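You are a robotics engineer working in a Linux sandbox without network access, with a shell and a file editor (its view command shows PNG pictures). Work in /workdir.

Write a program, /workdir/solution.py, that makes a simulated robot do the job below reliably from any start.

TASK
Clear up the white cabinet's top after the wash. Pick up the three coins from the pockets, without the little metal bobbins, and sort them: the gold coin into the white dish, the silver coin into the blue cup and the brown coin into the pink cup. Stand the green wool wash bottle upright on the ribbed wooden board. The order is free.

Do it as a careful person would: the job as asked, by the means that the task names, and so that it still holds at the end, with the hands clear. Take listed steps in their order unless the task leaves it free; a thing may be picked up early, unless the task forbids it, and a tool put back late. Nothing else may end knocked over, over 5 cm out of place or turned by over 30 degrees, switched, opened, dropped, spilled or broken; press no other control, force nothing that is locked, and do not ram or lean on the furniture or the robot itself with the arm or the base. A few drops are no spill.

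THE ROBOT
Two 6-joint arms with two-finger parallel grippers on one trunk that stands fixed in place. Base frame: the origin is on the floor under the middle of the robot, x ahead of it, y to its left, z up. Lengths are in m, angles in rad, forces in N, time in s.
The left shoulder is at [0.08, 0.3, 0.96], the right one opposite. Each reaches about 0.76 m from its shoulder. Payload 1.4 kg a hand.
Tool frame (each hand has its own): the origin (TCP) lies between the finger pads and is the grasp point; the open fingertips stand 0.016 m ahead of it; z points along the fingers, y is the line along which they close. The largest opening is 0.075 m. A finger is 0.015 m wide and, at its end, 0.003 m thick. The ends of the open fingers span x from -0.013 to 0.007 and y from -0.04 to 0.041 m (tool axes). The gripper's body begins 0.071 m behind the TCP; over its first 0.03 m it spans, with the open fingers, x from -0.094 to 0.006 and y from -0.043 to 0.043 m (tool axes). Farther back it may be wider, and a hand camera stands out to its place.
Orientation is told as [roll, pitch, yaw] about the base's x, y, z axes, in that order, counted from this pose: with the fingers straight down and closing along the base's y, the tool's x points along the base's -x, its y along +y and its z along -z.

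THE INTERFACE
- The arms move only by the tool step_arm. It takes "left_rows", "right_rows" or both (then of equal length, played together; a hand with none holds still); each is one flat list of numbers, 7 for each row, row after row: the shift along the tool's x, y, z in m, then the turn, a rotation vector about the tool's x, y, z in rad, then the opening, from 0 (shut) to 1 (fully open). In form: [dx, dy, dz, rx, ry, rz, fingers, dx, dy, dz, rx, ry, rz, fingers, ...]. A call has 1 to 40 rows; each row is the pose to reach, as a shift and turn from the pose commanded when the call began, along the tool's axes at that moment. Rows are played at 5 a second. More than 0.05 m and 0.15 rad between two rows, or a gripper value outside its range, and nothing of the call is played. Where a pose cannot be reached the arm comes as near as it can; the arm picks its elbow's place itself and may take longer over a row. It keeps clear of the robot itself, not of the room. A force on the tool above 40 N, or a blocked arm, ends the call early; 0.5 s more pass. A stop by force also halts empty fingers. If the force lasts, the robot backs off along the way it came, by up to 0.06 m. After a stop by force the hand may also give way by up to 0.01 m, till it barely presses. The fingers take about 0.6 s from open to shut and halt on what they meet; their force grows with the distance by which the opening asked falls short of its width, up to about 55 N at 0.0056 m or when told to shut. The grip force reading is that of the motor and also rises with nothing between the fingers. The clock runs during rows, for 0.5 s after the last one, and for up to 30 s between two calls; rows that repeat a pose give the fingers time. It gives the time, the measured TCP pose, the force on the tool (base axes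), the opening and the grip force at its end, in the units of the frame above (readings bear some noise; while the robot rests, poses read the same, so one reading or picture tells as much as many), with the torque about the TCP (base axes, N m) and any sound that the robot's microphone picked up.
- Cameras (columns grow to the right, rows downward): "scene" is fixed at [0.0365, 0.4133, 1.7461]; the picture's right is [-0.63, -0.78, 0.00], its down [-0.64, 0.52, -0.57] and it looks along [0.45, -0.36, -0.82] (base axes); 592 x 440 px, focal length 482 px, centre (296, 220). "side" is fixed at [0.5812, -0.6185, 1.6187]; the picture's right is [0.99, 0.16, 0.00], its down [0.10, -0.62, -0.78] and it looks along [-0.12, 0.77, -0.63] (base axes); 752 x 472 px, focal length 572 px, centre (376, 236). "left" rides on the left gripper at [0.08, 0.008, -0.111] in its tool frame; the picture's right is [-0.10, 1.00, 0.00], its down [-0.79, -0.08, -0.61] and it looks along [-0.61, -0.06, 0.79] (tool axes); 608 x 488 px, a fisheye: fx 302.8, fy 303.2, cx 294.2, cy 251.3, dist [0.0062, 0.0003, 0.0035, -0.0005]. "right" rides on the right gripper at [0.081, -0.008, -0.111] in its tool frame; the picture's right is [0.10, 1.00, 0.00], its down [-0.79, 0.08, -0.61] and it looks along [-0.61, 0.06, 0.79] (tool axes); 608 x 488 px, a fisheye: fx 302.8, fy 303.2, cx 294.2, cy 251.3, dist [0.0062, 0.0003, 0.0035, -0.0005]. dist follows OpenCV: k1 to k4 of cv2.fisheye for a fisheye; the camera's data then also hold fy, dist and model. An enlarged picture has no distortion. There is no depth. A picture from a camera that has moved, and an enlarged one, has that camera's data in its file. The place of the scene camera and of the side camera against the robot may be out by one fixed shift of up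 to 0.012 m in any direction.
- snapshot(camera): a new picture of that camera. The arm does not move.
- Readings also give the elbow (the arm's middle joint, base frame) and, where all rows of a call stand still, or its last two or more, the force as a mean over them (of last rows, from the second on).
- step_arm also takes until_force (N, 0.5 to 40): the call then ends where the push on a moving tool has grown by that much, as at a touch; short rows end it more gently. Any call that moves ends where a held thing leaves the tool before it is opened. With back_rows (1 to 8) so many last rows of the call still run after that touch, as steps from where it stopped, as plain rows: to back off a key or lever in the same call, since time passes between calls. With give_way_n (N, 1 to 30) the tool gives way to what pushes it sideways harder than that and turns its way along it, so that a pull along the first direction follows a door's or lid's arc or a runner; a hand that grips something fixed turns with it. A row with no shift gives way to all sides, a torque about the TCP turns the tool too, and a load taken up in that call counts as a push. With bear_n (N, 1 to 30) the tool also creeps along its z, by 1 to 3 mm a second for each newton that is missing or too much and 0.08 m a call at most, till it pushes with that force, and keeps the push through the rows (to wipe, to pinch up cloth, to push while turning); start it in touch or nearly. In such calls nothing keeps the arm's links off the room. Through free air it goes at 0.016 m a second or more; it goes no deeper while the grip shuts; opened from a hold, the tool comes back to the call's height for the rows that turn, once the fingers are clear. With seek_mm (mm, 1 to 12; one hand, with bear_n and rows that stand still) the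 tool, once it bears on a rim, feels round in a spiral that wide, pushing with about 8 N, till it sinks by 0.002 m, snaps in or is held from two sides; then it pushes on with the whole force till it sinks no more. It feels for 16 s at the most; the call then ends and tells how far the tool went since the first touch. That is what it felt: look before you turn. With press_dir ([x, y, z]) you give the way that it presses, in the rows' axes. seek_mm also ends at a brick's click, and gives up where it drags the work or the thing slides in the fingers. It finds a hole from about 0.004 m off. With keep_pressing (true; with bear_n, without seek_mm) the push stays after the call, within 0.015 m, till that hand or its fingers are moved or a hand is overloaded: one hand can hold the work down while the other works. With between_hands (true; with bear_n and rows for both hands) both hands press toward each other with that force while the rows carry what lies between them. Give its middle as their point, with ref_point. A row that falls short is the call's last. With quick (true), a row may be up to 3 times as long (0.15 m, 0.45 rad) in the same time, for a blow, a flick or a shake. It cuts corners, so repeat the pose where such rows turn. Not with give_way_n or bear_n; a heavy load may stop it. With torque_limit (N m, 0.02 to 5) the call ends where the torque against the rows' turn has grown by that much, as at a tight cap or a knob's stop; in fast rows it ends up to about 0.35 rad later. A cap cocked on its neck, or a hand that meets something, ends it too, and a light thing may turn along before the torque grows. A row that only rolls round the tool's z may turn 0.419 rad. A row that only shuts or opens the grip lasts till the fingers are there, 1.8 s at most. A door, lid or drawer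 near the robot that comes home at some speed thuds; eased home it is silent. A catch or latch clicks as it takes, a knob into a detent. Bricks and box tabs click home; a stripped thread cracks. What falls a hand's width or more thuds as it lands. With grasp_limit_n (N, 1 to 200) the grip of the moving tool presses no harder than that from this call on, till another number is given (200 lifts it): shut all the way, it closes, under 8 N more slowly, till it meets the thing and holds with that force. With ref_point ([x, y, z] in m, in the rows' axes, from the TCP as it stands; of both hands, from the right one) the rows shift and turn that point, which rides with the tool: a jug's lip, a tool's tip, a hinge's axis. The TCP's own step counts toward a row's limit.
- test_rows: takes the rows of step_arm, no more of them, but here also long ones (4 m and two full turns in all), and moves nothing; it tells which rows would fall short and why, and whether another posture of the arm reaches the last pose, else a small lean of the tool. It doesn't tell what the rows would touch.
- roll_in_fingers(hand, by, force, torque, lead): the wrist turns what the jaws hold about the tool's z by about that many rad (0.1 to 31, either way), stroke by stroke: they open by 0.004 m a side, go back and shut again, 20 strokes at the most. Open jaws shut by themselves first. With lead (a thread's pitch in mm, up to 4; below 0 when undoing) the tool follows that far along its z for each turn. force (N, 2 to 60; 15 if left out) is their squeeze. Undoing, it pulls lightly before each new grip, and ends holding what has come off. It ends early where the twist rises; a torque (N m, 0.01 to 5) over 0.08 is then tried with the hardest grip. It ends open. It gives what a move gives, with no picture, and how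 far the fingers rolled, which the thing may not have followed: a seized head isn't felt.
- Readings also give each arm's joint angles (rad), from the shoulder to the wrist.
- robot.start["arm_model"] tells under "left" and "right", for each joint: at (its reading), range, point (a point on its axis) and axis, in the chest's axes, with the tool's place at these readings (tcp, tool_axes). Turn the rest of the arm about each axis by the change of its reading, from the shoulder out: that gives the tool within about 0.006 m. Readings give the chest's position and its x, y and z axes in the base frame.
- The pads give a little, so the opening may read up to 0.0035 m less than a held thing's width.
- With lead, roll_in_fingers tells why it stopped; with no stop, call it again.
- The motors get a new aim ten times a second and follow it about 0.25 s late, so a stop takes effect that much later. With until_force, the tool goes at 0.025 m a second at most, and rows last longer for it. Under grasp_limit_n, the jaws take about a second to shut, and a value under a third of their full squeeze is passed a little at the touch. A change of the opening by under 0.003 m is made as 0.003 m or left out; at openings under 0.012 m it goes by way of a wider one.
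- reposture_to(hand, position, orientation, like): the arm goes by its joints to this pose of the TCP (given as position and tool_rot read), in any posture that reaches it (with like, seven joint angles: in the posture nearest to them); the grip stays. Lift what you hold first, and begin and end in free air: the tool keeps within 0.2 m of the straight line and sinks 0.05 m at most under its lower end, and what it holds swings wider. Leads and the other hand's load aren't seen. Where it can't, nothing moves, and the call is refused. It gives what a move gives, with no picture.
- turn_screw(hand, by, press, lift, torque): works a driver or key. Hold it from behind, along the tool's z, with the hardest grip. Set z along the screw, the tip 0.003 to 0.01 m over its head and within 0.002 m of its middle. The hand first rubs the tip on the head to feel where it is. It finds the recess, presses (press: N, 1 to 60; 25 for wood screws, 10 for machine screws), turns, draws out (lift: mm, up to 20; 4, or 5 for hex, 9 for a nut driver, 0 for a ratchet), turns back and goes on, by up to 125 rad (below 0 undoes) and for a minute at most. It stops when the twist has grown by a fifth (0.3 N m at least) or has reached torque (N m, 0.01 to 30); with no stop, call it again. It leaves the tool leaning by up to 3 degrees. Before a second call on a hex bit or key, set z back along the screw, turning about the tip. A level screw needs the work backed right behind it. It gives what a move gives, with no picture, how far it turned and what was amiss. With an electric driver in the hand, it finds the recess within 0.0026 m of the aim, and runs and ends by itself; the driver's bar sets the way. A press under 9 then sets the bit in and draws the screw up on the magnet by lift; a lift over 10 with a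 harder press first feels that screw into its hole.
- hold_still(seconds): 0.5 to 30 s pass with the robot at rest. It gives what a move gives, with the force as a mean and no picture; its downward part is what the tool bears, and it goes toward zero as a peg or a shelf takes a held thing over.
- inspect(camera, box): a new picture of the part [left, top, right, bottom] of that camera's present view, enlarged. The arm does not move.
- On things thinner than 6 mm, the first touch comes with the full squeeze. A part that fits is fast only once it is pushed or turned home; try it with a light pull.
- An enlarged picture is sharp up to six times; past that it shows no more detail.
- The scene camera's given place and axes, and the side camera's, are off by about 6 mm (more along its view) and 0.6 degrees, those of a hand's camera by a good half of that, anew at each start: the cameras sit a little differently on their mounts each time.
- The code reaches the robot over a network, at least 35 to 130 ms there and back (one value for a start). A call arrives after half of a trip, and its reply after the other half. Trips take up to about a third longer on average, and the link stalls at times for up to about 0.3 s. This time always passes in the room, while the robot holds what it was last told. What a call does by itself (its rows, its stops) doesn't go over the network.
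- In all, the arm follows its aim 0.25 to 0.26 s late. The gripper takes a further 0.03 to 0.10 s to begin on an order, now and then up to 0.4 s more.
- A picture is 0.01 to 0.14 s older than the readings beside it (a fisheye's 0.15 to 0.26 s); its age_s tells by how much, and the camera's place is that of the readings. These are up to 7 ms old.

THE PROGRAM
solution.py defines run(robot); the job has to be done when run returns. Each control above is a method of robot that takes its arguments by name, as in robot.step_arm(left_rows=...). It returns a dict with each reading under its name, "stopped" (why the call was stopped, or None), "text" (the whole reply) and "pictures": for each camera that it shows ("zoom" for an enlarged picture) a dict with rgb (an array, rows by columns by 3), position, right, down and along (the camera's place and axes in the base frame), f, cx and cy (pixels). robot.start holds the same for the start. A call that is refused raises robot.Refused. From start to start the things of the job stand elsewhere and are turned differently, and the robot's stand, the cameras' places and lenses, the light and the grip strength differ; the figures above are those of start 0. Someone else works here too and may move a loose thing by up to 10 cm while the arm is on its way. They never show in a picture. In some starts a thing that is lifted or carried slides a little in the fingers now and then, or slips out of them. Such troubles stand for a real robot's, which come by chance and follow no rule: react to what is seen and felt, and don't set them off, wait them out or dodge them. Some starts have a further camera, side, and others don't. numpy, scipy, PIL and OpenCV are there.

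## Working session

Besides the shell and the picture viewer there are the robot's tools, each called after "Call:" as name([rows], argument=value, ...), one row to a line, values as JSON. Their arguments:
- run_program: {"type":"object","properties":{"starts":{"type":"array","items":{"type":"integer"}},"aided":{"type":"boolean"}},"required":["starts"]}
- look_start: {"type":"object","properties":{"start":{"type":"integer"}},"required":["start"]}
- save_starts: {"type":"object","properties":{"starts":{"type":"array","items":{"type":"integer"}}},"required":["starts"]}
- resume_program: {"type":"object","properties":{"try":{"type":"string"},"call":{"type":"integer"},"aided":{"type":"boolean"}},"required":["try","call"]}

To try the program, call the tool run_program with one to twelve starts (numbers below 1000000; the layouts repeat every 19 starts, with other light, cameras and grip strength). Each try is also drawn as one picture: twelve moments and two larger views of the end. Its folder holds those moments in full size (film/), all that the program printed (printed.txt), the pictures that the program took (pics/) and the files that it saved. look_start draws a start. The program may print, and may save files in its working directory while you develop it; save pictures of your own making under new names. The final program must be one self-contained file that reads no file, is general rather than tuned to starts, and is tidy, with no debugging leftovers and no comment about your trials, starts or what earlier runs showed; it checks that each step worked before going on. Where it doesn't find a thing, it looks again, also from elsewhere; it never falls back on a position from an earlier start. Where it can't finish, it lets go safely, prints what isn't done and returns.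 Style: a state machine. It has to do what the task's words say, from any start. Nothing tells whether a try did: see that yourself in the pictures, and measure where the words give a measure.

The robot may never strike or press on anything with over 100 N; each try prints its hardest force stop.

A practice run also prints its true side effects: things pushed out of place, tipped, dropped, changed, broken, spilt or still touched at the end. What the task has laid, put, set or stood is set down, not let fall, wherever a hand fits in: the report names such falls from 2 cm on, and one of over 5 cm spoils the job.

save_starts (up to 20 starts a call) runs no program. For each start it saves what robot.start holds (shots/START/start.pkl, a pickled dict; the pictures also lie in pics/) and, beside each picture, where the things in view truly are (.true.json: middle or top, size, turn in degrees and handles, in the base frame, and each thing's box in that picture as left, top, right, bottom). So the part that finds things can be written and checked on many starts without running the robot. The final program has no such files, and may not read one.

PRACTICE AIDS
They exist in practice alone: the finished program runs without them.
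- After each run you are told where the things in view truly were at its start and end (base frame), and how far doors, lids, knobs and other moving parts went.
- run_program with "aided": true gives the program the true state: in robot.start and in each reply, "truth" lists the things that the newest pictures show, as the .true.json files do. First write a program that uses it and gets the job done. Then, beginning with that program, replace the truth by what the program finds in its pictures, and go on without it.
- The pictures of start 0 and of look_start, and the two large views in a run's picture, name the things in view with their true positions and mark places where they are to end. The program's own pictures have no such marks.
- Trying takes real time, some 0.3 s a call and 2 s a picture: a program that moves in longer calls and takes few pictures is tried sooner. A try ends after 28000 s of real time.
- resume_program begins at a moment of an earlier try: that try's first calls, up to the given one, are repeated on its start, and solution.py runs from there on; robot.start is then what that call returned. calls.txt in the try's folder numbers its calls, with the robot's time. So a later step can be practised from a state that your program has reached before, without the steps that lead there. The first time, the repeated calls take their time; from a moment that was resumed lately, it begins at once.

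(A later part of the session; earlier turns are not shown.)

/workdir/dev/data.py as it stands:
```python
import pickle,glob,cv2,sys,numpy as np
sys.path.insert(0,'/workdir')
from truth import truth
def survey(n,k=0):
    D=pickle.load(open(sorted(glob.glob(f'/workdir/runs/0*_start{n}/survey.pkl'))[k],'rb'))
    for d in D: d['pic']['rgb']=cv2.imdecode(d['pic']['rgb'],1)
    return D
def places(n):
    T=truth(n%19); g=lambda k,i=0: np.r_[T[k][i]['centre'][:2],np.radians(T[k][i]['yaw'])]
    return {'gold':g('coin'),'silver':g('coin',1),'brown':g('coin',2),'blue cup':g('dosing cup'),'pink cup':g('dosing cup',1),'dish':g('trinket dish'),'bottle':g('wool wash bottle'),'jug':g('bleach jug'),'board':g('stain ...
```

```bash
cd /workdir && cat src/b_shapes.py src/e_top.py
```

```text
# -------------------------------------------------------------------------------------- things

class Shape:
    """An upright body of level sections (height, half length, half width, shift along) with rounded corners.

    Its place is [x, y, z of the foot, yaw]. A hollow one is the wall of a round vessel.
    The real thing may stand out of it by the skin.
    """

    def __init__(self, sections, rounding=1.0, hollow=False, skin=0.0015):
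        self.sections, self.rounding, self.hollow, self.skin = np.array(sections), rounding, hollow, skin
        self.height = self.sections[-1, 0]
        ring = circle(24) @ turn(UP * np.pi / 24)
        self.rings = np.array([np.sign(ring) * [a - b * rounding, b - b * rounding, 0] + ring * b * rounding + [along, 0, z]
                               for z, a, b, along in self.sections])
        self.round = np.allclose(self.sections[:, 1], self.sections[:, 2])

    def outline(self, place):
        return place[:3] + self.rings @ turn(UP * place[3]).T

    def distance(self, place, points):
        """How far the points are from the thing; beyond 0.07 m, by its bounding box only."""
        local = (points - place[:3]) @ turn(UP * place[3])
        result = np.maximum(self.rings.min((0, 1)) - local, local - self.rings.max((0, 1))).max(-1)
        near = result < 0.07
        x, y, z = local[near].T
        gaps = []
        for low, high in zip(self.sections, self.sections[1:]):
            rise, flare = high[:2] - low[:2]
            if self.hollow:
                out, up = np.hypot(x, y) - low[1], z - low[0]
                t = np.clip((out * flare + up * rise) / (flare**2 + rise**2), 0, 1)
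                gaps.append(np.hypot(out - t * flare, up - t * rise))
            else:
                t = np.clip((z - low[0]) / rise, 0, 1)
                level, a, b, along = (p + (q - p) * t for p, q in zip(low, high))
                corner = b * self.rounding
                flat = box_distance(abs(x - along) - a + corner, abs(y) - b + corner) - corner
                gaps.append(box_distance(flat, abs(z - level) - 0.002))
        result[near] = np.min(gaps, 0)
        return result - self.skin


def box_distance(u, v):
    return np.hypot(np.maximum(u, 0), np.maximum(v, 0)) + np.minimum(np.maximum(u, v), 0)


def lathe(*sections, hollow=False):
    return Shape([(z, r, r, 0) for z, r in sections], hollow=hollow)


COIN_RADIUS, COIN_RING, COIN_THICKNESS, BOBBIN_HEIGHT = 0.012, 0.00866, 0.0023, 0.0115
COLLAR_HEIGHT, COLLAR_SHIFT, BOTTLE_WEIGHT = 0.243, 0.005, 9.0
BOARD_HEIGHT, VESSEL_FLOOR = 0.018, 0.007
VESSELS = {"gold": "dish", "silver": "blue cup", "brown": "pink cup"}
BOBBIN = lathe((0, COIN_RADIUS), (BOBBIN_HEIGHT, COIN_RADIUS))
CUP = lathe((0, 0.0222), (0.0605, 0.0287), hollow=True)
COLLAR_AND_CAP = np.array([np.vstack([circle(24) * r + UP * z for z, r in part])
                           for part in (((-0.0077, 0.0235), (0.0077, 0.0235)), ((0.0077, 0.0163), (0.0365, 0.0154)))])
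CUP_OUTSIDE = np.array([np.vstack([circle(24) * r + UP * z for z, r in ((0, 0.0235), (0.062, 0.0302))])])
SHAPES = {
    "jug": Shape([(0, 0.0885, 0.048, -0.002), (0.18, 0.095, 0.053, -0.003), (0.208, 0.0905, 0.054, -0.006),
                  (0.272, 0.0765, 0.044, -0.012), (0.313, 0.051, 0.034, -0.005), (0.335, 0.02, 0.02, 0),
                  (0.366, 0.02, 0.02, 0)], rounding=0.9, skin=0.006),
    "bottle": Shape([(0, 0.056, 0.031, 0), (0.12, 0.0565, 0.029, 0.003), (0.168, 0.053, 0.027, 0.006),
                     (0.21, 0.039, 0.025, 0.006), (0.228, 0.02, 0.02, 0.005), (0.25, 0.0245, 0.0245, 0.005),
                     (0.252, 0.017, 0.017, 0.005), (0.281, 0.015, 0.015, 0.005)], skin=0.006),
    "board": Shape([(0.002, 0.0585, 0.0785, 0), (0.012, 0.0585, 0.0785, 0)], rounding=0.07, skin=0.004),
    "blue cup": CUP,
    "pink cup": CUP,
    "dish": lathe((0.007, 0.0), (0.007, 0.03), (0.023, 0.054), hollow=True),
}


# ------------------------------------------------------------------------------ the cabinet top

def middle(name, place):
    return place[:3] + UP * SHAPES[name].height / 2


def collar_of(bottle):
    return bottle[:3] + UP * COLLAR_HEIGHT + toward(bottle[3]) * COLLAR_SHIFT


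def peaks(scores, grid, spacing):
    """The local maxima of a map, best first: their scores and their points."""
    top = (scores == ndimage.maximum_filter(scores, spacing)) & (scores > 0)
    order = np.argsort(-scores[top])
    return scores[top][order], grid[top][order]


class Top:
    """What is known of the things on the cabinet's top."""

    def __init__(self):
        self.places = {}
        self.specks = []  # (score, top) of all that may be a coin or a bobbin

    def calibrate(self, views):
        """Finds the coloured things, and by them the errors of the arms and cameras."""
        def agrees(name, place, view, seen):
            a, b = middle(name, place) - view.place, middle(name, seen) - view.place
            return length(a / length(a) - b / length(b)) < 3.5 * view.mount.spread.max() + 0.03

        sightings = []
        for name in COLOURS:
            finds = [find for find in ((view, *search(view, name)) for view in views) if find[2] > 0.3]
            groups = [[lead] + [find for find in finds if find is not lead and agrees(name, lead[1], *find[:2])] for lead in finds]
            group = max(groups, key=lambda group: sum(score for _, _, score in group), default=[])
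            sightings += [(view, name, middle(name, place)) for view, place, _ in reversed(group)]
        for _ in range(3):
            if len({name for _, name, _ in sightings}) < 3:
                raise Trouble("too few things are in sight")
            spots, sightings = adjust(sightings), []
            for name, spot in spots.items():
                self.places[name] = fit(views, name, np.r_[spot, TABLE, 0], 0.004)[0]
                for view in views:
                    place, score = climb(lambda trial: view.match(name, trial), self.places[name], [0.004, 0.004, 0, 0])
                    if score > 0.55:
                        sightings.append((view, name, middle(name, place)))

    def update(self, views, held=None):
        """Brings the things' places up to date; gives the names of those that have moved."""
        moved = set()
        for name in SHAPES.keys() - {held}:
            old = self.places.get(name)
            place = self.find_dish(views, old) if name == "dish" else self.find_coloured(views, name, old)
            if place is not None:
                self.places[name] = place
                if old is None or length(place[:2] - old[:2]) > 0.012:
                    moved.add(name)
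        return moved

    def drift(self, views, name):
        """How far from its known place the views show a coloured thing."""
        place = self.find_coloured(views, name, self.places[name])
        return 0.0 if place is None else length((place - self.places[name])[:2])

    def find_coloured(self, views, name, old):
        """A place for the thing that the views bear out clearly better than its old one, or None."""
        matches = [max(view.match(name, old), -0.2) for view in views] if old is not None else [0.0, 0.0]
        starts = [] if old is None else [old]
        if sorted(matches)[-2] < 0.55:
            starts += [place for place, score in (search(view, name) for view in views) if score > 0.3]
        if name == "bottle":
            starts = [np.r_[start[:2], self.support(start), start[3]] for start in starts]
        place, score = max((fit(views, name, start) for start in starts), key=lambda found: found[1], default=(None, -np.inf))
        return place if score > sum(matches) + 0.3 and sum(max(view.match(name, place), 0) for view in views) > 0.5 else None

    def find_dish(self, views, old):
        grid = level_grid(TOP_LOW - 0.06, TOP_HIGH + 0.06, 0.002, TABLE)
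        scores = sum(np.maximum(dish_map(view, grid), 0) for view in views) * self.free(grid, 0.04, "dish")
        (score, *_), (foot, *_) = peaks(scores, grid, 21)
        stayed = 0.0 if old is None else scores[length(grid - old[:3]) < 0.008].max()
        return np.r_[foot, 0] if score > max(1.4 * stayed, 0.6 + 0.2 * len(views)) else None

    def find_specks(self, views):
        grid = level_grid(TOP_LOW - 0.03, TOP_HIGH + 0.03, 0.002, TABLE)
        maps = np.sort([speck_map(view, grid) for view in views], 0)
        scores = (maps[-3:].mean(0) + maps.mean(0)) / 2 * self.free(grid, 0.01)
        self.specks = [(score, foot + UP * (BOBBIN_HEIGHT + COIN_THICKNESS))
                       for score, foot in zip(*peaks(scores, grid, 15)) if score > 0.25][:12]

    def free(self, grid, margin, but=None):
        """Which points of a grid lie within the searched area, and this far from the things."""
        free = ((grid[..., :2] > TOP_LOW) & (grid[..., :2] < TOP_HIGH)).all(-1)
        for name, place in self.places.items():
            if name != but:
                shape = SHAPES[name]
                gaps = length(grid - place[:3]) - shape.sections[-1, 1] if shape.hollow else shape.distance(place, grid + UP * 0.007)
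                free &= gaps > margin
        return free

    def over_board(self, point):
        """How far inside the board's edge a point lies, seen from above."""
        board = self.places.get("board")
        if board is None:
            return -np.inf
        return (SHAPES["board"].sections[0, 1:3] - abs((point[:3] - board[:3]) @ turn(UP * board[3]))[:2]).min()

    def support(self, point):
        return TABLE + BOARD_HEIGHT * (self.over_board(point) > 0)

    def distance(self, points, but=(), spot=None):
        """How far points are from all things, but for the named ones and the speck at a spot."""
        bodies = [(SHAPES[name], place) for name, place in self.places.items() if name not in but]
        bodies += [(BOBBIN, np.r_[top[:2], TABLE, 0]) for score, top in self.specks
                   if score > CLEAR_SPECK and (spot is None or length(top[:2] - spot[:2]) > 0.025)]
        return np.min([shape.distance(place, points) for shape, place in bodies], 0)
```

```bash
cd /workdir && cat src/c_see.py
```

```text
# ---------------------------------------------------------------------------------- perception

COLOURS = {  # hue from, hue to, saturation from, saturation to
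    "jug": [(42, 66, 0.5, 1.0), (-3, 16, 0.6, 1.0)],
    "bottle": [(90, 165, 0.17, 0.7)],
    "board": [(27, 40, 0.3, 0.68)],
    "blue cup": [(205, 229, 0.35, 1.0)],
    "pink cup": [(-40, -6, 0.2, 0.75)],
}
DOUBT = {"jug": 0.005, "bottle": 0.004, "board": 0.002}  # how far a sighting may be off
TOP_LOW, TOP_HIGH = np.array([0.32, -0.44]), np.array([0.92, 0.62])  # where things are looked for
CLEAR_SPECK = 0.45  # from this score on, a speck is taken for a real thing
CLEAR_RING = {"gold": 0.19, "brown": 0.19, "silver": 0.3, None: np.inf}  # and a ring with such a rim for a coin


class View:
    """A picture and its camera. The camera's mount carries the error of its stated place."""

    def __init__(self, picture, mount):
        self.picture, self.mount, self.stated = picture, mount, mount.stated(picture)
        rgb = picture["rgb"].astype(np.float32) / 255
        sample = rgb[::4, ::4].reshape(-1, 3)
        grey = sample[(sample.max(1) > 0.3) & (sample.max(1) < 0.97) & (sample.min(1) > 0.72 * sample.max(1))]
        white = np.median(grey / grey.mean(1, keepdims=True), 0) * np.median(grey) if len(grey) > 50 else 0.6
        self.rgb = rgb / white
        hue, self.saturation, self.value = cv2.split(cv2.cvtColor(self.rgb, cv2.COLOR_RGB2HSV))
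        self.hue = (hue + 60) % 360 - 60
        self.plain = (self.saturation < 0.2) & (self.value > 0.55)
        self.masks = {}
        self.align()

    def align(self):
        self.place, self.axes = self.mount.stand(self.stated, self.mount.error)

    def pixels(self, points):
        lens, ray = self.picture, (points - self.place) @ self.axes.T
        if lens.get("model") == "fisheye":
            off = np.hypot(ray[..., 0], ray[..., 1]) + 1e-9
            angle = np.arctan2(off, ray[..., 2])
            scale = angle * np.polyval([*lens["dist"][::-1], 1], angle**2) / off
        else:
            scale = 1 / np.maximum(ray[..., 2], 1e-3)
        return ray[..., :2] * scale[..., None] * [lens["f"], lens.get("fy", lens["f"])] + [lens["cx"] - 0.5, lens["cy"] - 0.5]

    def sample(self, image, points, beyond=0.0):
        """The image's values where the points (rows, columns, 3) show."""
        return cv2.remap(image, self.pixels(points).astype(np.float32), None, cv2.INTER_LINEAR,
                         borderMode=cv2.BORDER_CONSTANT, borderValue=(beyond,) * 3)

    def mask(self, name):
        """Where the picture has a thing's colour (holes filled), and where it shows plain ground."""
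        if name not in self.masks:
            own = np.zeros_like(self.plain)
            for h0, h1, s0, s1 in COLOURS[name]:
                own |= (self.hue >= h0) & (self.hue <= h1) & (self.saturation >= s0) & (self.saturation <= s1)
            own = ndimage.binary_opening(ndimage.binary_fill_holes(ndimage.binary_closing(own & (self.value > 0.12))))
            labels = np.zeros(own.shape, np.uint8)  # a white label on the thing is no ground
            for contour in cv2.findContours(own.astype(np.uint8), cv2.RETR_EXTERNAL, cv2.CHAIN_APPROX_SIMPLE)[0]:
                cv2.fillConvexPoly(labels, cv2.convexHull(contour), 1)
            self.masks[name] = own, self.plain & (labels == 0)
        return self.masks[name]

    def match(self, name, place):
        """How well a thing's silhouette at this place covers its colour: 1 at best, 0 where hidden."""
        own, ground = self.mask(name)
        rings = self.pixels(SHAPES[name].outline(place))
        low, high = rings.min((0, 1)), rings.max((0, 1))
        pad = 0.4 * (high - low).min()
        low, high = np.maximum(low - pad, 0).astype(int), np.minimum(high + pad, own.shape[::-1]).astype(int)
        if (high - low).min() < 3:
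            return 0.0
        inside = np.zeros((high - low)[::-1], np.uint8)
        for slab in zip(rings, rings[1:]):
            cv2.fillConvexPoly(inside, cv2.convexHull(((np.vstack(slab) - low) * 16).astype(np.int32)), 1, shift=4)
        area = cv2.contourArea(cv2.convexHull(rings.reshape(-1, 2).astype(np.float32)))
        window = np.s_[low[1]:high[1], low[0]:high[0]]
        inside = inside.view(bool)
        covered = np.count_nonzero(own[window] & inside)
        missed = np.count_nonzero(own[window]) - covered
        return (covered - np.count_nonzero(ground[window] & inside)) / (area + missed)


def climb(score, start, steps, halvings=3):
    """Pattern search: the best place near start, and its score."""
    best, top = start, score(start)
    moves = np.diag(steps)[np.flatnonzero(steps)]
    for scale in 0.5**np.arange(halvings + 1):
        for _ in range(20):
            before = top
            for move in np.vstack([moves, -moves]) * scale:
                value = score(best + move)
                if value > top:
                    best, top = best + move, value
            if top == before:
                break
    return best, top


def fit(views, name, place, step=0.008):
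    """The place near the given one where a coloured thing matches the views best, and its score."""
    def score(trial):
        return sum(max(view.match(name, trial), -0.2) for view in views)

    if SHAPES[name].round:
        return climb(score, place, [step, step, 0, 0])
    place = max((np.r_[place[:3], place[3] + yaw] for yaw in np.arange(16) * np.pi / 8), key=score)
    return climb(score, place, [step, step, 0, 0.2])


def search(view, name, low=TOP_LOW, high=TOP_HIGH):
    """The best place for a coloured thing in one view, anywhere between two corners."""
    step = 0.4 * SHAPES[name].sections[0, 1:3].min()
    feet = level_grid(low, high, step, TABLE)
    own = view.mask(name)[0].astype(np.float32)
    body = SHAPES[name].rings[0, ::4] * [0.5, 0.5, 0]
    heights = np.array([0.1, 0.4, 0.7]) * SHAPES[name].height
    cover = np.mean([view.sample(own, feet + point + UP * z) for point in body for z in heights], 0)
    likely = feet[cover > 0.6 * cover.max()]
    places = [np.r_[foot, 0] for foot in likely[::1 + len(likely) // 300]]
    if not places:
        return None, 0.0
    return fit([view], name, max(places, key=lambda place: view.match(name, place)), step)


def level_grid(low, high, step, z):
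    x, y = np.meshgrid(*(np.arange(a, b, step) for a, b in zip(low, high)))
    return np.dstack([x, y, np.full_like(x, z)])


def ring_kernel(radius, width, step):
    """Weights that average over a ring, and the doubled angle round it."""
    u, v = np.meshgrid(*[np.arange(-int((radius + 3 * width) / step), int((radius + 3 * width) / step) + 1) * step] * 2)
    ring = np.exp(-((np.hypot(u, v) - radius) / width)**2 / 2)
    return ring / ring.sum(), 2 * np.arctan2(v, u)


def convolve(image, kernel):
    return cv2.filter2D(image, -1, kernel, borderType=cv2.BORDER_CONSTANT)


def dish_map(view, grid):
    """For each point of a level grid, how much of the dish's rim and floor shows round it as an edge."""
    step, score = grid[0, 1, 0] - grid[0, 0, 0], 0.0
    shade = cv2.GaussianBlur(np.log(view.value + 0.02), (0, 0), 0.7)
    for height, radius, weight in ((0.024, 0.0545, 1.0), (0.007, 0.031, 0.5)):
        flat = cv2.GaussianBlur(view.sample(shade, grid + UP * height), (0, 0), 0.0012 / step)
        white = ndimage.binary_erosion(view.sample(view.plain.astype(np.float32), grid + UP * height) > 0.5, iterations=2)
        down, right = np.gradient(flat, step)
        energy = white / (right**2 + down**2 + 5.0**2)
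        ring, angle = ring_kernel(radius, 0.0025, step)
        score += weight * (convolve((right**2 - down**2) * energy, ring * np.cos(angle))
                           + convolve(2 * right * down * energy, ring * np.sin(angle)))
    return score


def speck_map(view, grid):
    """For each point of a level grid, how clearly a lone dark speck of a coin's size stands there."""
    step, dark, busy = grid[0, 1, 0] - grid[0, 0, 0], [], []
    layers = np.dstack([view.rgb.min(2), view.plain, view.plain])
    for height in (0.0, 0.007, 0.014):
        flat, plain, _ = cv2.split(view.sample(layers, grid + UP * height))
        ground = cv2.morphologyEx(cv2.blur(flat, (3, 3)), cv2.MORPH_CLOSE, np.ones((int(0.045 / step) | 1,) * 2))
        dark.append(np.clip((1 - flat / (ground + 0.01)) / 0.4, 0, 1))
        busy.append(np.maximum(dark[-1], 1 - plain))
    around = cv2.blur(np.minimum(busy[0], busy[2]), (3, 3))
    ring = np.array([np.roll(around, np.round(way[:2] * 0.021 / step).astype(int), (0, 1)) for way in circle(24)])
    line = np.minimum(ring[:12], ring[12:]).max(0)
    return np.maximum(convolve(dark[1], ring_kernel(0.004, 0.0035, step)[0]) - ring.mean(0) - line, 0)


def camera_axes(picture):
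    return np.array([picture["right"], picture["down"], picture["along"]])


class Mount:
    """What carries a fixed camera; its error is the turn and shift by which that is off its stated pose."""

    spread = np.r_[[0.007] * 3, [0.006] * 3]

    def __init__(self):
        self.error = np.zeros_like(self.spread)

    def stated(self, picture):
        return np.array(picture["position"]), camera_axes(picture)

    def stand(self, stated, error):
        """The camera's true place and axes (rows)."""
        return stated[0] + error[3:], stated[1] @ turn(error[:3])


def adjust(sightings):
    """Corrects the mounts so that the sightings (view, name, point) of each thing agree; gives the things' x, y."""
    views = list(dict.fromkeys(view for view, _, _ in sightings))
    mounts = list(dict.fromkeys(view.mount for view in views))
    spots = {name: point[:2] for _, name, point in sightings}
    seer, seen = np.array([(views.index(view), list(spots).index(name)) for view, name, _ in sightings]).T
    rays = np.array([view.axes @ (point - view.place) for view, _, point in sightings])
    heights = [point[2] for _, _, point in sightings]
    doubt = np.array([DOUBT.get(name, 0.0015) for _, name, _ in sightings])
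    cuts = np.cumsum([len(mount.error) for mount in mounts])

    def misfit(unknown):
        *errors, xy = np.split(unknown, cuts)
        places, axes = map(np.array, zip(*(view.mount.stand(view.stated, errors[mounts.index(view.mount)]) for view in views)))
        ray = dot(axes[seer], (np.c_[xy.reshape(-1, 2)[seen], heights] - places[seer])[:, None])
        miss = (ray - rays * (length(ray) / length(rays))[:, None]) / doubt[:, None]
        miss /= (1 + dot(miss, miss)[:, None] / 4)**0.35
        return np.concatenate([miss.ravel(), *(error / mount.spread for error, mount in zip(errors, mounts))])

    start = np.concatenate([*(mount.error for mount in mounts), *spots.values()])
    *errors, xy = np.split(least_squares(misfit, start, x_scale=0.01, ftol=1e-3, max_nfev=30).x, cuts)
    for mount, error in zip(mounts, errors):
        mount.error = error
    for view in views:
        view.align()
    return dict(zip(spots, xy.reshape(-1, 2)))


def edge_contrast(view, image, line, reach):
    """How much brighter the image is just outside a convex outline (points in order) than just inside."""
    corners = view.pixels(line)
    runs = np.diff(corners, axis=0)
    normals = runs[:, ::-1] * [1, -1] / (length(runs)[:, None] + 1e-9)
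    normals *= np.sign(dot(normals, corners[1:] - corners.mean(0)).sum())
    points = corners[:-1] + runs * np.linspace(0.1, 0.9, 5)[:, None, None]
    outside, inside = (cv2.remap(image, (points + normals * side).astype(np.float32), None, cv2.INTER_LINEAR) for side in (reach, -reach))
    return np.mean(outside - inside)


def pinpoint(view, name, guess, bodies):
    """Where a coloured thing's convex bodies (points, from the guess) truly are, and how much of their edge shows."""
    sight = (guess - view.place) / length(guess - view.place)
    across = np.cross(UP, sight) / length(np.cross(UP, sight))
    frame, shift = np.array([sight, across, np.cross(sight, across)]), np.zeros(3)

    def contrast(shift, image, reach):
        total = 0.0
        for points in guess + shift @ frame + bodies:
            order = cv2.convexHull(view.pixels(points).astype(np.float32), returnPoints=False)[:, 0]
            total += edge_contrast(view, image, points[[*order, order[0]]], reach)
        return total / len(bodies)

    foreign = 1 - view.mask(name)[0].astype(np.float32)
    tint = view.value * view.saturation * np.maximum(np.cos(np.radians(view.hue - sum(COLOURS[name][0][:2]) / 2)), 0)
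    for image, reach, steps in ((foreign, 8.0, [0, 0.004, 0.004]), (foreign, 3.0, [0.004, 0.002, 0.002]),
                                (-tint, 1.2, [0.001, 0.0005, 0.0005])):
        image = cv2.GaussianBlur(image, (0, 0), reach)
        shift = climb(lambda trial: contrast(trial, image, reach), shift, steps, 2)[0]
    return guess + shift @ frame, contrast(shift, foreign, 3.0)


def measure_coin(view, guess):
    """The middle of a coin's face, from the size of the ring engraved on it, and the coin's colour; or None."""
    step = 0.0002
    per_mm = 0.001 * view.picture["f"] / length(guess - view.place)
    grey = cv2.GaussianBlur(view.rgb.sum(2), (0, 0), 0.1 * per_mm)
    closed = cv2.morphologyEx(grey, cv2.MORPH_CLOSE, cv2.getStructuringElement(cv2.MORPH_ELLIPSE, (int(0.5 * per_mm) * 2 + 1,) * 2))
    lines = cv2.GaussianBlur(np.tanh((1 - grey / (closed + 0.01)) / 0.08), (0, 0), 0.12 * per_mm)
    away = (guess - view.place) * [1, 1, 0]
    away /= length(away)
    frame = np.array([np.cross(UP, away), away])
    ticks = np.arange(-0.045, 0.045, step)
    grid = np.dstack(np.meshgrid(ticks, ticks))
    flat = view.sample(lines, guess + grid @ frame)
    u, v = np.meshgrid(*[np.arange(-70, 71) * step] * 2)
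    trials = []
    for scale, stretch in product(np.arange(0.78, 1.3, 0.025), (0.88, 0.94, 1.0, 1.06, 1.12)):
        off = (np.hypot(u, v / stretch) - COIN_RING * scale) / 0.00025
        ring, flanks = np.exp(-off**2 / 2), np.exp(-off**2 / 18)
        response = cv2.filter2D(flat, -1, ring / ring.sum() - flanks / flanks.sum(), borderType=cv2.BORDER_CONSTANT)
        trials.append((response.max(), *grid.reshape(-1, 2)[response.argmax()], scale, stretch))

    def clarity(trial):
        rings = np.array([-0.0007, 0, 0.0007])[:, None, None] + COIN_RING * trial[2]
        inner, on, outer = view.sample(lines, guess + (trial[:2] + rings * circle(72)[:, :2] * [1, trial[3]]) @ frame)
        return np.mean(np.sqrt(np.maximum(on, 0)) - np.sqrt(np.maximum(inner + outer, 0) / 2))

    finds = []
    while trials and len(finds) < 4:
        best, score = climb(clarity, np.array(max(trials)[1:]), [0.0002, 0.0002, 0.012, 0.02])
        trials = [trial for trial in trials if length(trial[1:3] - best[:2]) > 0.004 and trial != max(trials)]
        centre = view.place + (guess + best[:2] @ frame - view.place) / best[2]
        colour = coin_colour(view, centre)
        finds.append((score - CLEAR_RING[colour] - (abs(centre[2] - TABLE - 0.008) > 0.022), centre, colour))
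    margin, centre, colour = max(finds, key=lambda find: find[0])
    return (centre, colour) if margin > 0 else None


def coin_colour(view, centre):
    """The colour of a coin's rim, which mirrors only the white top; its face may mirror a cup."""
    near = toward(np.arctan2(*(view.place - centre)[1::-1]) + np.linspace(-0.9, 0.9, 25))
    rim = view.sample(view.rgb, centre + near * COIN_RADIUS - UP * COIN_THICKNESS * np.linspace(0.3, 0.65, 3)[:, None, None])
    hue, saturation, _ = cv2.cvtColor(np.median(rim, (0, 1), keepdims=True), cv2.COLOR_RGB2HSV)[0, 0]
    return "silver" if saturation < 0.24 else "brown" if 10 < hue < 34 else "gold" if 34 <= hue < 60 else None


def enlarged(robot, camera, view, points, pad):
    """An enlarged picture, by a view's camera, of the points and pad pixels around them."""
    pixels, size = view.pixels(points), view.rgb.shape[1::-1]
    low, high = np.clip(pixels.min(0) - pad, 0, np.array(size) - 24), np.clip(pixels.max(0) + pad, 24, size)
    return View(robot.inspect(camera=camera, box=[int(edge) for edge in (*low, *high)])["pictures"]["zoom"], view.mount)
```

```bash
cd /workdir && cat dev/hooks.py dev/sum.py dev/lib.py build.sh; ls runs | tail -5; tail -3 solution.py
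```

```text
import pickle as _pk, time as _time
_log=open('log.txt','w'); np.set_printoptions(suppress=True,precision=3,linewidth=220)
def log(*a): print(*a,file=_log,flush=True)
_J=[]; _D=[]
def _truth(name,near):
    T=[t for r in _J[0].robot.last for t in r if t['name']==name]
    return min(T,key=lambda t:length(np.array(t['centre'][:2])-near[:2])) if T else None
class _R:
    def __init__(s,r): s.r=r; s.start=r.start; s.Refused=r.Refused; s.last=[r.start.get('truth',[])]; s.n=0; s.t=0; s.p={}
    def __getattr__(s,k):
        def f(**kw):
            s.n+=1; o=getattr(s.r,k)(**kw); s.t=o.get('t',s.t)
            if k=='snapshot': s.p[kw['camera']]=s.n
            if o.get('truth'): s.last=[o['truth']]
            if o.get('stopped'): log('   STOP call',s.n,o['stopped'])
            return o
        return f
def _mm(v): return (np.asarray(v)*1000).round().astype(int)
def _dump(J,name):
    arm=lambda a:{k:({x:y for x,y in v.items() if x not in('pictures','arm_model','truth')} if k=='reply' else v) for k,v in vars(a).items() if k!='robot'}
    _D.append(_pk.dumps(dict(state=name,call=J.robot.n,pic=J.robot.p.copy(),top=vars(J.top),arms=[arm(a) for a in J.arms],mounts={k:m.error for k,m in J.mounts.items()},arm=J.arm and J.arm.name,plan=J.plan and (J.plan.cost,J.plan.pose,J.plan.hover),spot=J.spot,colour=J.colour,truth=J.robot.last)))
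    _pk.dump(_D,open('states.pkl','wb'))
def _wrap_state(name):
    f=getattr(Job,name)
    def g(self):
        log('%s call %d t %.0f cpu %.0f'%(name.upper(),self.robot.n,self.robot.t,_time.process_time()),self.arm.name if self.arm else '',self.colour or '')
        _dump(self,name)
        try: return f(self)
        except Exception as e: log('   !!',repr(e)); raise
    setattr(Job,name,g)
for _s in State: _wrap_state(_s.name.lower())
_NAMES={'jug':'bleach jug','bottle':'wool wash bottle','board':'stain board','dish':'trinket dish','blue cup':'dosing cup','pink cup':'dosing cup'}
def _err(name,p):
    t=_truth(_NAMES.get(name,name),p); return None if t is None else _mm(p[:2]-t['centre'][:2])
_mc=measure_coin
def measure_coin(view,guess):
    r=_mc(view,guess); A=view.mount
    if r is None: log('   coin none',guess); return r
    c=r[0]; t=_truth('coin',c)
    log('   coin',r[1],c,'d',_mm(c-guess),'tool',_mm((c-A.pose[:3])@axes_of(A.pose)),'err',t and _mm(c-t['centre']))
    return r
_hi=Arm.home_in
def _home_in(self,goal,within):
    e=lambda:_mm((goal-self.pose)[:3]@axes_of(goal)); a=e(); n=_J[0].robot.n; _hi(self,goal,within); log('   home',a,'->',e(),_J[0].robot.n-n)
Arm.home_in=_home_in
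_pp=pinpoint
def pinpoint(view,name,guess,bodies):
    c,s=_pp(view,name,guess,bodies); A=view.mount
    log('   pin',name,'%.2f'%s,c,'d',_mm(c-guess),'tool',_mm((c-A.pose[:3])@axes_of(A.pose)),'err',_err(name,c)); return c,s
_up=Top.update
def _update(self,views,held=None):
    m=_up(self,views,held)
    if m: log('   moved',{k:(self.places[k][:2].round(3).tolist(),str(_err(k,self.places[k]))) for k in m})
    return m
Top.update=_update
_ts=Job.take_stock
def _take_stock(self,views):
    r=_ts(self,views); log('   specks',' '.join('%.2f(%.3f,%.3f)'%(s,*p[:2]) for s,p in self.top.specks[:6]),'stands',self.bottle_stands)
    if self.robot.n<25: log('   errs',{k:str(_err(k,p)) for k,p in self.top.places.items()},[(_mm(a.error),_mm(a.shift(a.error))) for a in self.arms])
    return r
Job.take_stock=_take_stock
_tu=Job.take_up
def _take_up(self,plan):
    log('   plan %.1f'%plan.cost,plan.arm.name,plan.pose,'q',plan.arm.joints(plan.pose).round(2)); return _tu(self,plan)
Job.take_up=_take_up
_sf=Arm.set_fingers
def _set_fingers(self,opening,**k):
    g=self.gap; n='wool wash bottle' if self.pose[2]>1.05 else 'coin'; t=_truth(n,self.pose[:3]); _sf(self,opening,**k); u=_truth(n,self.pose[:3])
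    log('   fingers %.3f: gap %.4f -> %.4f at'%(opening,g,self.gap),self.pose,t and (t['centre'],t.get('tilt')),'->',u and (u['centre'],u.get('tilt')))
Arm.set_fingers=_set_fingers
_hp=Planner.hop
def _hop(self,goal,load):
    H=_hp(self,goal,load); log('   hop',len(H),'lift',_mm(H[:,2].max()-self.arm.pose[2])); return H
Planner.hop=_hop
FORCE=globals().get('FORCE',None)
_cc=Job.carry_coin
def _carry_coin(self):
    if FORCE and self.colour in FORCE and not self.tries['forced'+self.colour]:
        self.tries['forced'+self.colour]=1; a=self.arm
        a.move(shifted(a.pose,np.array(FORCE[self.colour]))); a.set_fingers(0.04); a.set_fingers(0.0)
    return _cc(self)
Job.carry_coin=_carry_coin
def run(robot):
    _J.append(Job(_R(robot))); _J[0].run(); log('END',_J[0].robot.n,_J[0].robot.t)
import sys,glob,re,pickle,numpy as np
for d in sorted(sum((glob.glob(f'/workdir/runs/{r}*') for r in sys.argv[1:]),[])):
    L=open(d+'/log.txt').read().split('\n'); out=[]; st=''
    for l in L:
        if l and l[0]!=' ': st=l
        if '!!' in l or 'STOP' in l: out.append('\n   ['+' '.join(st.split()[:3])+' '+l.strip()[:110]+']')
        if 'moved' in l and 'call 1 ' not in st and not st.startswith('CALIB'): out.append('\n   ['+' '.join(st.split()[:3])+l[2:130]+']')
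        if l.startswith('   home'): out.append('h'+re.sub(r'\s+',' ',l[8:]).replace('[ ','['))
        if l.startswith('   fingers 0.031'):
            z=re.findall(r'\(\[([^\]]*)\], (\w+)\)',l); out.append(' '.join(st.split()[-2:])[0]+':'+st.split()[-1]+' '+('>'.join(a.split(',')[2] for a,b in z)).replace(' ','')+' |')
        if l.startswith('   hop'): out.append(l.strip())
        if st.startswith('GRIP_BOTTLE') and l.startswith('   plan'): out.append('B'+l[7:12]+' tilt '+l.split(']')[0].split()[-1])
        if st.startswith('GRIP_BOTTLE') and l.startswith('   fingers'): out.append('gap '+l.split()[5])
        if st.startswith('LOOK_ROUND') and l==st: out.append('LOOK')
    print(d[14:],' '.join(out),L[-2]); P=open(d+'/printed.txt').read() if glob.glob(d+'/printed.txt') else ''
    for l in P.split('\n'):
        if 'Not done' in l or 'Error' in l: print('   ',l)
import sys,time,glob,types; sys.path.insert(0,'/workdir/dev'); sys.path.insert(0,'/workdir')
for f in sorted(glob.glob('/workdir/src/[a-z]_*.py')): exec(compile(open(f).read(),f,'exec'))
from data import *
from mont import mont
np.set_printoptions(suppress=True,precision=2,linewidth=220)
HOME=lambda s:{'position':[0.305,0.3*s,0.886],'tool_rot':[0,0,0]}
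def rig(n,want):
    D=survey(n); M={'scene':Mount(),'side':Mount()}
    for h,s in(('left',1),('right',-1)):
        d=[x for x in D if x['cam']==h and x['tag']=='A'][0]
        A=M[h]=Arm(types.SimpleNamespace(start=dict(d['read'],pictures={h:d['pic']})),h)
        A.home=(np.array([0.305,0.3*s,0.886]),FINGERS_DOWN); A.home_angles=inverse(A.base,*A.home)
    V=[]
    for d in D:
        if d['tag']+d['cam'] in want: v=View(d['pic'],M[d['cam']]); v.tag=d['tag']+d['cam']; V.append(v)
    return V,M
def calibrated(n,want=['Aleft','Bleft','Aright','Bright','Ascene','Aside'],kind='t'):
    V,M=rig(n,want); err,cs,P=pickle.load(open(f'/tmp/cal_{kind}.pkl','rb'))[n]
    for k,m in M.items(): m.error=err[k]
    for h in cs: M[h].camera_shift=cs[h]
    for v in V: v.align()
    return V,M,P
def overlay(v,name,p,k=3,col=(0,0,255),im=None):
    R=v.pixels(SHAPES[name].outline(p))
    if im is None: im=cv2.resize(v.picture['rgb'][...,::-1],None,fx=k,fy=k,interpolation=cv2.INTER_CUBIC)
    for slab in zip(R,R[1:]): cv2.polylines(im,[cv2.convexHull((((np.vstack(slab)+0.5)*k-0.5)).round().astype(np.int32))],True,col,1)
    lo=np.maximum(R.min((0,1))*k-30,0).astype(int); hi=(R.max((0,1))*k+30).astype(int)
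    return im,im[lo[1]:hi[1],lo[0]:hi[0]]
import json,os
def pic(path):
    d=json.load(open(path[:-4]+'.json')); d['rgb']=cv2.imread(path)[...,::-1].copy(); return d
def states(run): return [pickle.loads(x) for x in pickle.load(open(glob.glob(f'/workdir/runs/{run}*')[0]+'/states.pkl','rb'))]
def restore(run,call,state=None):
    d=glob.glob(f'/workdir/runs/{run}*')[0]; S=[s for s in states(run) if s['call']==call and state in(None,s['state'])][0]
    st={'pictures':{c:pic(f'{d}/pics/000_{c}.png') for c in S['mounts']}}; st.update(S['arms'][0]['reply'])
    J=Job(types.SimpleNamespace(start=st)); vars(J.top).update(S['top'])
    for a,v in zip(J.arms,S['arms']): vars(a).update(v)
    for k,e in S['mounts'].items(): J.mounts[k].error=e
    J.arm=J.mounts.get(S['arm']); J.plan=S['plan'] and Plan(S['plan'][0],J.arm,*S['plan'][1:]); J.spot,J.colour,J.truth,J.dir,J.S=S['spot'],S['colour'],S['truth'][0],d,S
    return J

def views_after(J,call):
    "the first complete set of snapshots at or after a call"
    calls=[l.split() for l in open(J.dir+'/calls.txt') if l[0].isdigit()]
    k=sum(c[-1] in('snapshot','inspect') for c in calls if int(c[0])<=call)
    fs=[f for f in sorted(glob.glob(J.dir+'/pics/*.png')) if not os.path.basename(f).startswith('000')][k:]
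    V={}
    for f in fs:
        c=f.split('_')[-1][:-4]
        if c in V or c=='zoom': break
        V[c]=View(pic(f),J.mounts[c]); V[c].file=f
    return V
#!/bin/bash
cd /workdir
if [ "$1" = dev ]; then cat src/[a-z]_*.py dev/hooks.py > solution.py; else cat src/[a-z]_*.py > solution.py; fi
python3 -m py_compile solution.py && wc -l solution.py
028_start73
028_start74
028_start75
029_start65
029_start69
def run(robot):
    _J.append(Job(_R(robot))); _J[0].run(); log('END',_J[0].robot.n,_J[0].robot.t)
FORCE={'silver':(-0.04,0.0,0),'gold':(-0.03,-0.03,0),'brown':(-0.035,0.0,0)}
```

```bash
cd /workdir && grep -nE "^GRIP_COIN|fingers 0.000|home|coin (gold|silver|brown|none)|!!" runs/029_start65/log.txt | cut -c1-230 | head -90
```

```text
9:   coin gold [ 0.459 -0.078  0.883] d [-1  2  0] tool [-2  3 58] err [-1  1  0]
12:GRIP_COIN call 20 t 29 cpu 12 right gold
13:   coin gold [ 0.459 -0.077  0.883] d [0 0 0] tool [-2  0 29] err [-1  2  0]
14:   coin gold [ 0.46  -0.078  0.883] d [ 1 -1  0] tool [-2 -1  9] err [0 1 0]
15:   home [ 0 -1  1] -> [ 0 -1  1] 0
16:   fingers 0.000: gap 0.0450 -> 0.0234 at [ 0.455 -0.079  0.889  0.5   -0.     0.325] ([0.46, -0.079, 0.883], 0) -> ([0.46, -0.079, 0.883], 0)
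18:   fingers 0.000: gap 0.0403 -> 0.0000 at [ 0.41  -0.119  0.933  0.502 -0.007  0.319] ([0.413, -0.124, 0.871], 0) -> ([0.413, -0.124, 0.871], 0)
20:   !! Trouble('the coin has slipped')
29:   coin gold [ 0.413 -0.123  0.872] d [  3   1 -12] tool [-2  1 70] err [0 1 1]
32:GRIP_COIN call 50 t 72 cpu 22 right gold
33:   coin gold [ 0.413 -0.124  0.871] d [ 1 -2 -1] tool [-2 -2 29] err [0 0 0]
34:   coin gold [ 0.414 -0.124  0.871] d [0 0 0] tool [-1 -1 16] err [1 0 0]
35:   home [ 1 -1  8] -> [ 1 -1  7] 4
36:   fingers 0.000: gap 0.0450 -> 0.0232 at [ 0.416 -0.122  0.885  0.526  0.007  0.287] ([0.413, -0.124, 0.871], 0) -> ([0.418, -0.119, 0.871], 1)
40:   fingers 0.000: gap 0.0232 -> 0.0232 at [ 0.639 -0.219  0.897  0.137 -0.002  0.707] ([0.645, -0.218, 0.887], 25) -> ([0.645, -0.218, 0.886], 25)
48:   coin brown [0.439 0.081 0.885] d [1 5 1] tool [-5  4 56] err [-1  0  2]
51:GRIP_COIN call 86 t 118 cpu 37 left brown
52:   coin brown [0.441 0.083 0.884] d [ 2  2 -1] tool [-2  4 29] err [1 2 1]
53:   coin brown [0.441 0.084 0.885] d [0 1 0] tool [-5  0  6] err [1 3 2]
54:   home [-3  0 -2] -> [-3  0 -2] 0
55:   fingers 0.000: gap 0.0450 -> 0.0235 at [ 0.437  0.086  0.888 -0.52  -0.003  0.338] ([0.44, 0.081, 0.883], 0) -> ([0.441, 0.08, 0.883], 0)
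57:   fingers 0.000: gap 0.0395 -> 0.0000 at [ 0.384  0.096  0.933 -0.523 -0.007  0.318] ([0.381, 0.094, 0.871], 0) -> ([0.381, 0.094, 0.871], 0)
59:   !! Trouble('the coin has slipped')
68:   coin brown [0.379 0.094 0.874] d [  1   2 -10] tool [ 0  2 67] err [-2  0  3]
71:GRIP_COIN call 116 t 166 cpu 51 left brown
72:   coin brown [0.381 0.096 0.873] d [ 2  2 -1] tool [-3  3 28] err [0 2 2]
73:   coin brown [0.381 0.096 0.873] d [0 0 0] tool [-1  1 15] err [0 2 2]
74:   home [1 1 7] -> [1 0 7] 4
75:   fingers 0.000: gap 0.0450 -> 0.0227 at [ 0.377  0.096  0.887 -0.412 -0.016  0.278] ([0.381, 0.094, 0.871], 0) -> ([0.38, 0.091, 0.871], 1)
77:   !! Trouble('the left arm stopped: stopped in row 3 (left hand): the held thing left the tool; the commanded pose is now the measured one')
86:   coin brown [0.379 0.092 0.874] d [  1   4 -10] tool [ 2  5 67] err [-2  0  3]
89:GRIP_COIN call 147 t 209 cpu 66 left brown
90:   coin brown [0.381 0.094 0.873] d [ 2  2 -1] tool [-3  3 29] err [0 2 2]
91:   coin brown [0.381 0.094 0.873] d [0 0 0] tool [-1  1 15] err [0 2 2]
92:   home [1 1 7] -> [0 1 7] 4
94:   !! Trouble('the left arm stopped: stopped in row 3 (left hand): the held thing left the tool; the commanded pose is now the measured one')
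103:   coin brown [0.38  0.09  0.873] d [  2   4 -10] tool [ 1  4 67] err [-1  0  2]
106:GRIP_COIN call 177 t 251 cpu 80 left brown
107:   coin brown [0.381 0.092 0.873] d [2 2 0] tool [-2  2 30] err [0 2 2]
108:   coin brown [0.382 0.092 0.872] d [0 0 0] tool [-3  1 16] err [1 2 1]
109:   home [-1  1  8] -> [-1  1  8] 4
110:   fingers 0.000: gap 0.0450 -> 0.0000 at [ 0.376  0.093  0.889 -0.41  -0.014  0.275] ([0.381, 0.09, 0.871], 0) -> ([0.381, 0.087, 0.871], 1)
111:   !! Trouble("the fingers have not met the coin's rim")
120:   coin brown [0.38  0.087 0.873] d [  2   3 -10] tool [-1  2 68] err [-2  0  2]
123:GRIP_COIN call 207 t 294 cpu 94 left brown
124:   coin brown [0.382 0.089 0.873] d [2 3 0] tool [-2  3 29] err [0 2 2]
125:   coin brown [0.382 0.089 0.873] d [0 0 0] tool [-3  2 16] err [0 2 2]
126:   home [-1  2  8] -> [-1  1  8] 4
127:   fingers 0.000: gap 0.0450 -> 0.0000 at [ 0.375  0.089  0.889 -0.278 -0.012  0.28 ] ([0.382, 0.087, 0.871], 0) -> ([0.385, 0.083, 0.871], 2)
128:   !! Trouble("the fingers have not met the coin's rim")
137:   coin brown [0.384 0.082 0.874] d [  0   0 -10] tool [ 0  0 67] err [-1 -1  3]
143:   coin silver [0.439 0.001 0.886] d [-1  5  2] tool [ 0  4 54] err [-1  0  3]
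146:GRIP_COIN call 242 t 335 cpu 109 left silver
147:   coin silver [0.441 0.004 0.885] d [ 2  2 -1] tool [-3  4 29] err [1 3 2]
148:   coin silver [0.442 0.004 0.885] d [0 0 0] tool [-4  0  7] err [2 3 2]
149:   home [-2  0 -1] -> [-2  0 -1] 0
150:   fingers 0.000: gap 0.0450 -> 0.0235 at [ 0.438  0.007  0.889 -0.666 -0.003  0.384] ([0.44, 0.001, 0.883], 0) -> ([0.441, 0.002, 0.883], 0)
152:   fingers 0.000: gap 0.0395 -> 0.0000 at [ 0.38   0.021  0.934 -0.669  0.005  0.371] ([0.382, 0.024, 0.871], 0) -> ([0.382, 0.024, 0.871], 0)
154:   !! Trouble('the coin has slipped')
163:   coin silver [0.381 0.024 0.874] d [  3   2 -10] tool [ 1  5 67] err [-1  0  3]
166:GRIP_COIN call 272 t 376 cpu 117 left silver
167:   coin silver [0.382 0.024 0.874] d [1 0 0] tool [-3  0 29] err [0 0 3]
168:   coin silver [0.381 0.024 0.873] d [0 0 0] tool [-3  0 16] err [-1  0  2]
169:   home [-1  1  8] -> [-1  1  8] 4
170:   fingers 0.000: gap 0.0450 -> 0.0000 at [ 0.378  0.028  0.89  -1.14   0.     0.342] ([0.382, 0.024, 0.871], 0) -> ([0.384, 0.021, 0.871], 1)
171:   !! Trouble("the fingers have not met the coin's rim")
180:   coin silver [0.383 0.02  0.874] d [  1   2 -10] tool [ 0  2 67] err [-1 -1  3]
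183:GRIP_COIN call 302 t 413 cpu 126 left silver
184:   coin silver [0.383 0.021 0.874] d [0 1 0] tool [-1  1 28] err [-1  0  3]
185:   coin silver [0.384 0.021 0.874] d [ 0  0 -1] tool [-2  1 16] err [0 0 3]
186:   home [0 1 8] -> [0 1 7] 4
187:   fingers 0.000: gap 0.0450 -> 0.0000 at [ 0.378  0.025  0.89  -0.991 -0.008  0.333] ([0.384, 0.021, 0.871], 0) -> ([0.384, 0.017, 0.871], 1)
188:   !! Trouble("the fingers have not met the coin's rim")
197:   coin silver [0.382 0.017 0.874] d [ 2  3 -9] tool [-1  3 66] err [-2  0  3]
200:GRIP_COIN call 331 t 448 cpu 138 left silver
201:   coin silver [0.383 0.018 0.874] d [1 1 0] tool [-1  3 29] err [-1  1  3]
202:   coin silver [0.385 0.019 0.873] d [ 2  1 -1] tool [-1  2 15] err [1 2 2]
203:   home [1 2 7] -> [1 2 7] 4
204:   fingers 0.000: gap 0.0450 -> 0.0230 at [ 0.385  0.017  0.888 -0.91  -0.012  0.348] ([0.384, 0.017, 0.871], 0) -> ([0.387, 0.01, 0.871], 1)
209:   fingers 0.000: gap 0.0230 -> 0.0230 at [ 0.597 -0.04   0.947 -0.468 -0.018  0.951] ([0.606, -0.051, 0.935], 36) -> ([0.606, -0.051, 0.935], 36)
219:   home [-3  0  0] -> [-3  0  0] 0
220:   fingers 0.000: gap 0.0749 -> 0.0478 at [ 0.717  0.104  1.113 -0.012 -0.006  1.643] ([0.716, 0.106, 0.993], 0) -> ([0.717, 0.105, 0.993], 0)
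235:   coin brown [0.383 0.082 0.874] d [  1   2 -10] tool [-1  2 66] err [-2 -1  3]
241:   coin none [0.436 0.    0.884]
242:   coin none [0.436 0.    0.884]
243:   coin none [0.436 0.    0.884]
250:   coin none [ 0.456 -0.08   0.884]
251:   coin none [ 0.456 -0.08   0.884]
252:   coin none [ 0.456 -0.08   0.884]
259:   coin none [0.438 0.078 0.884]
```

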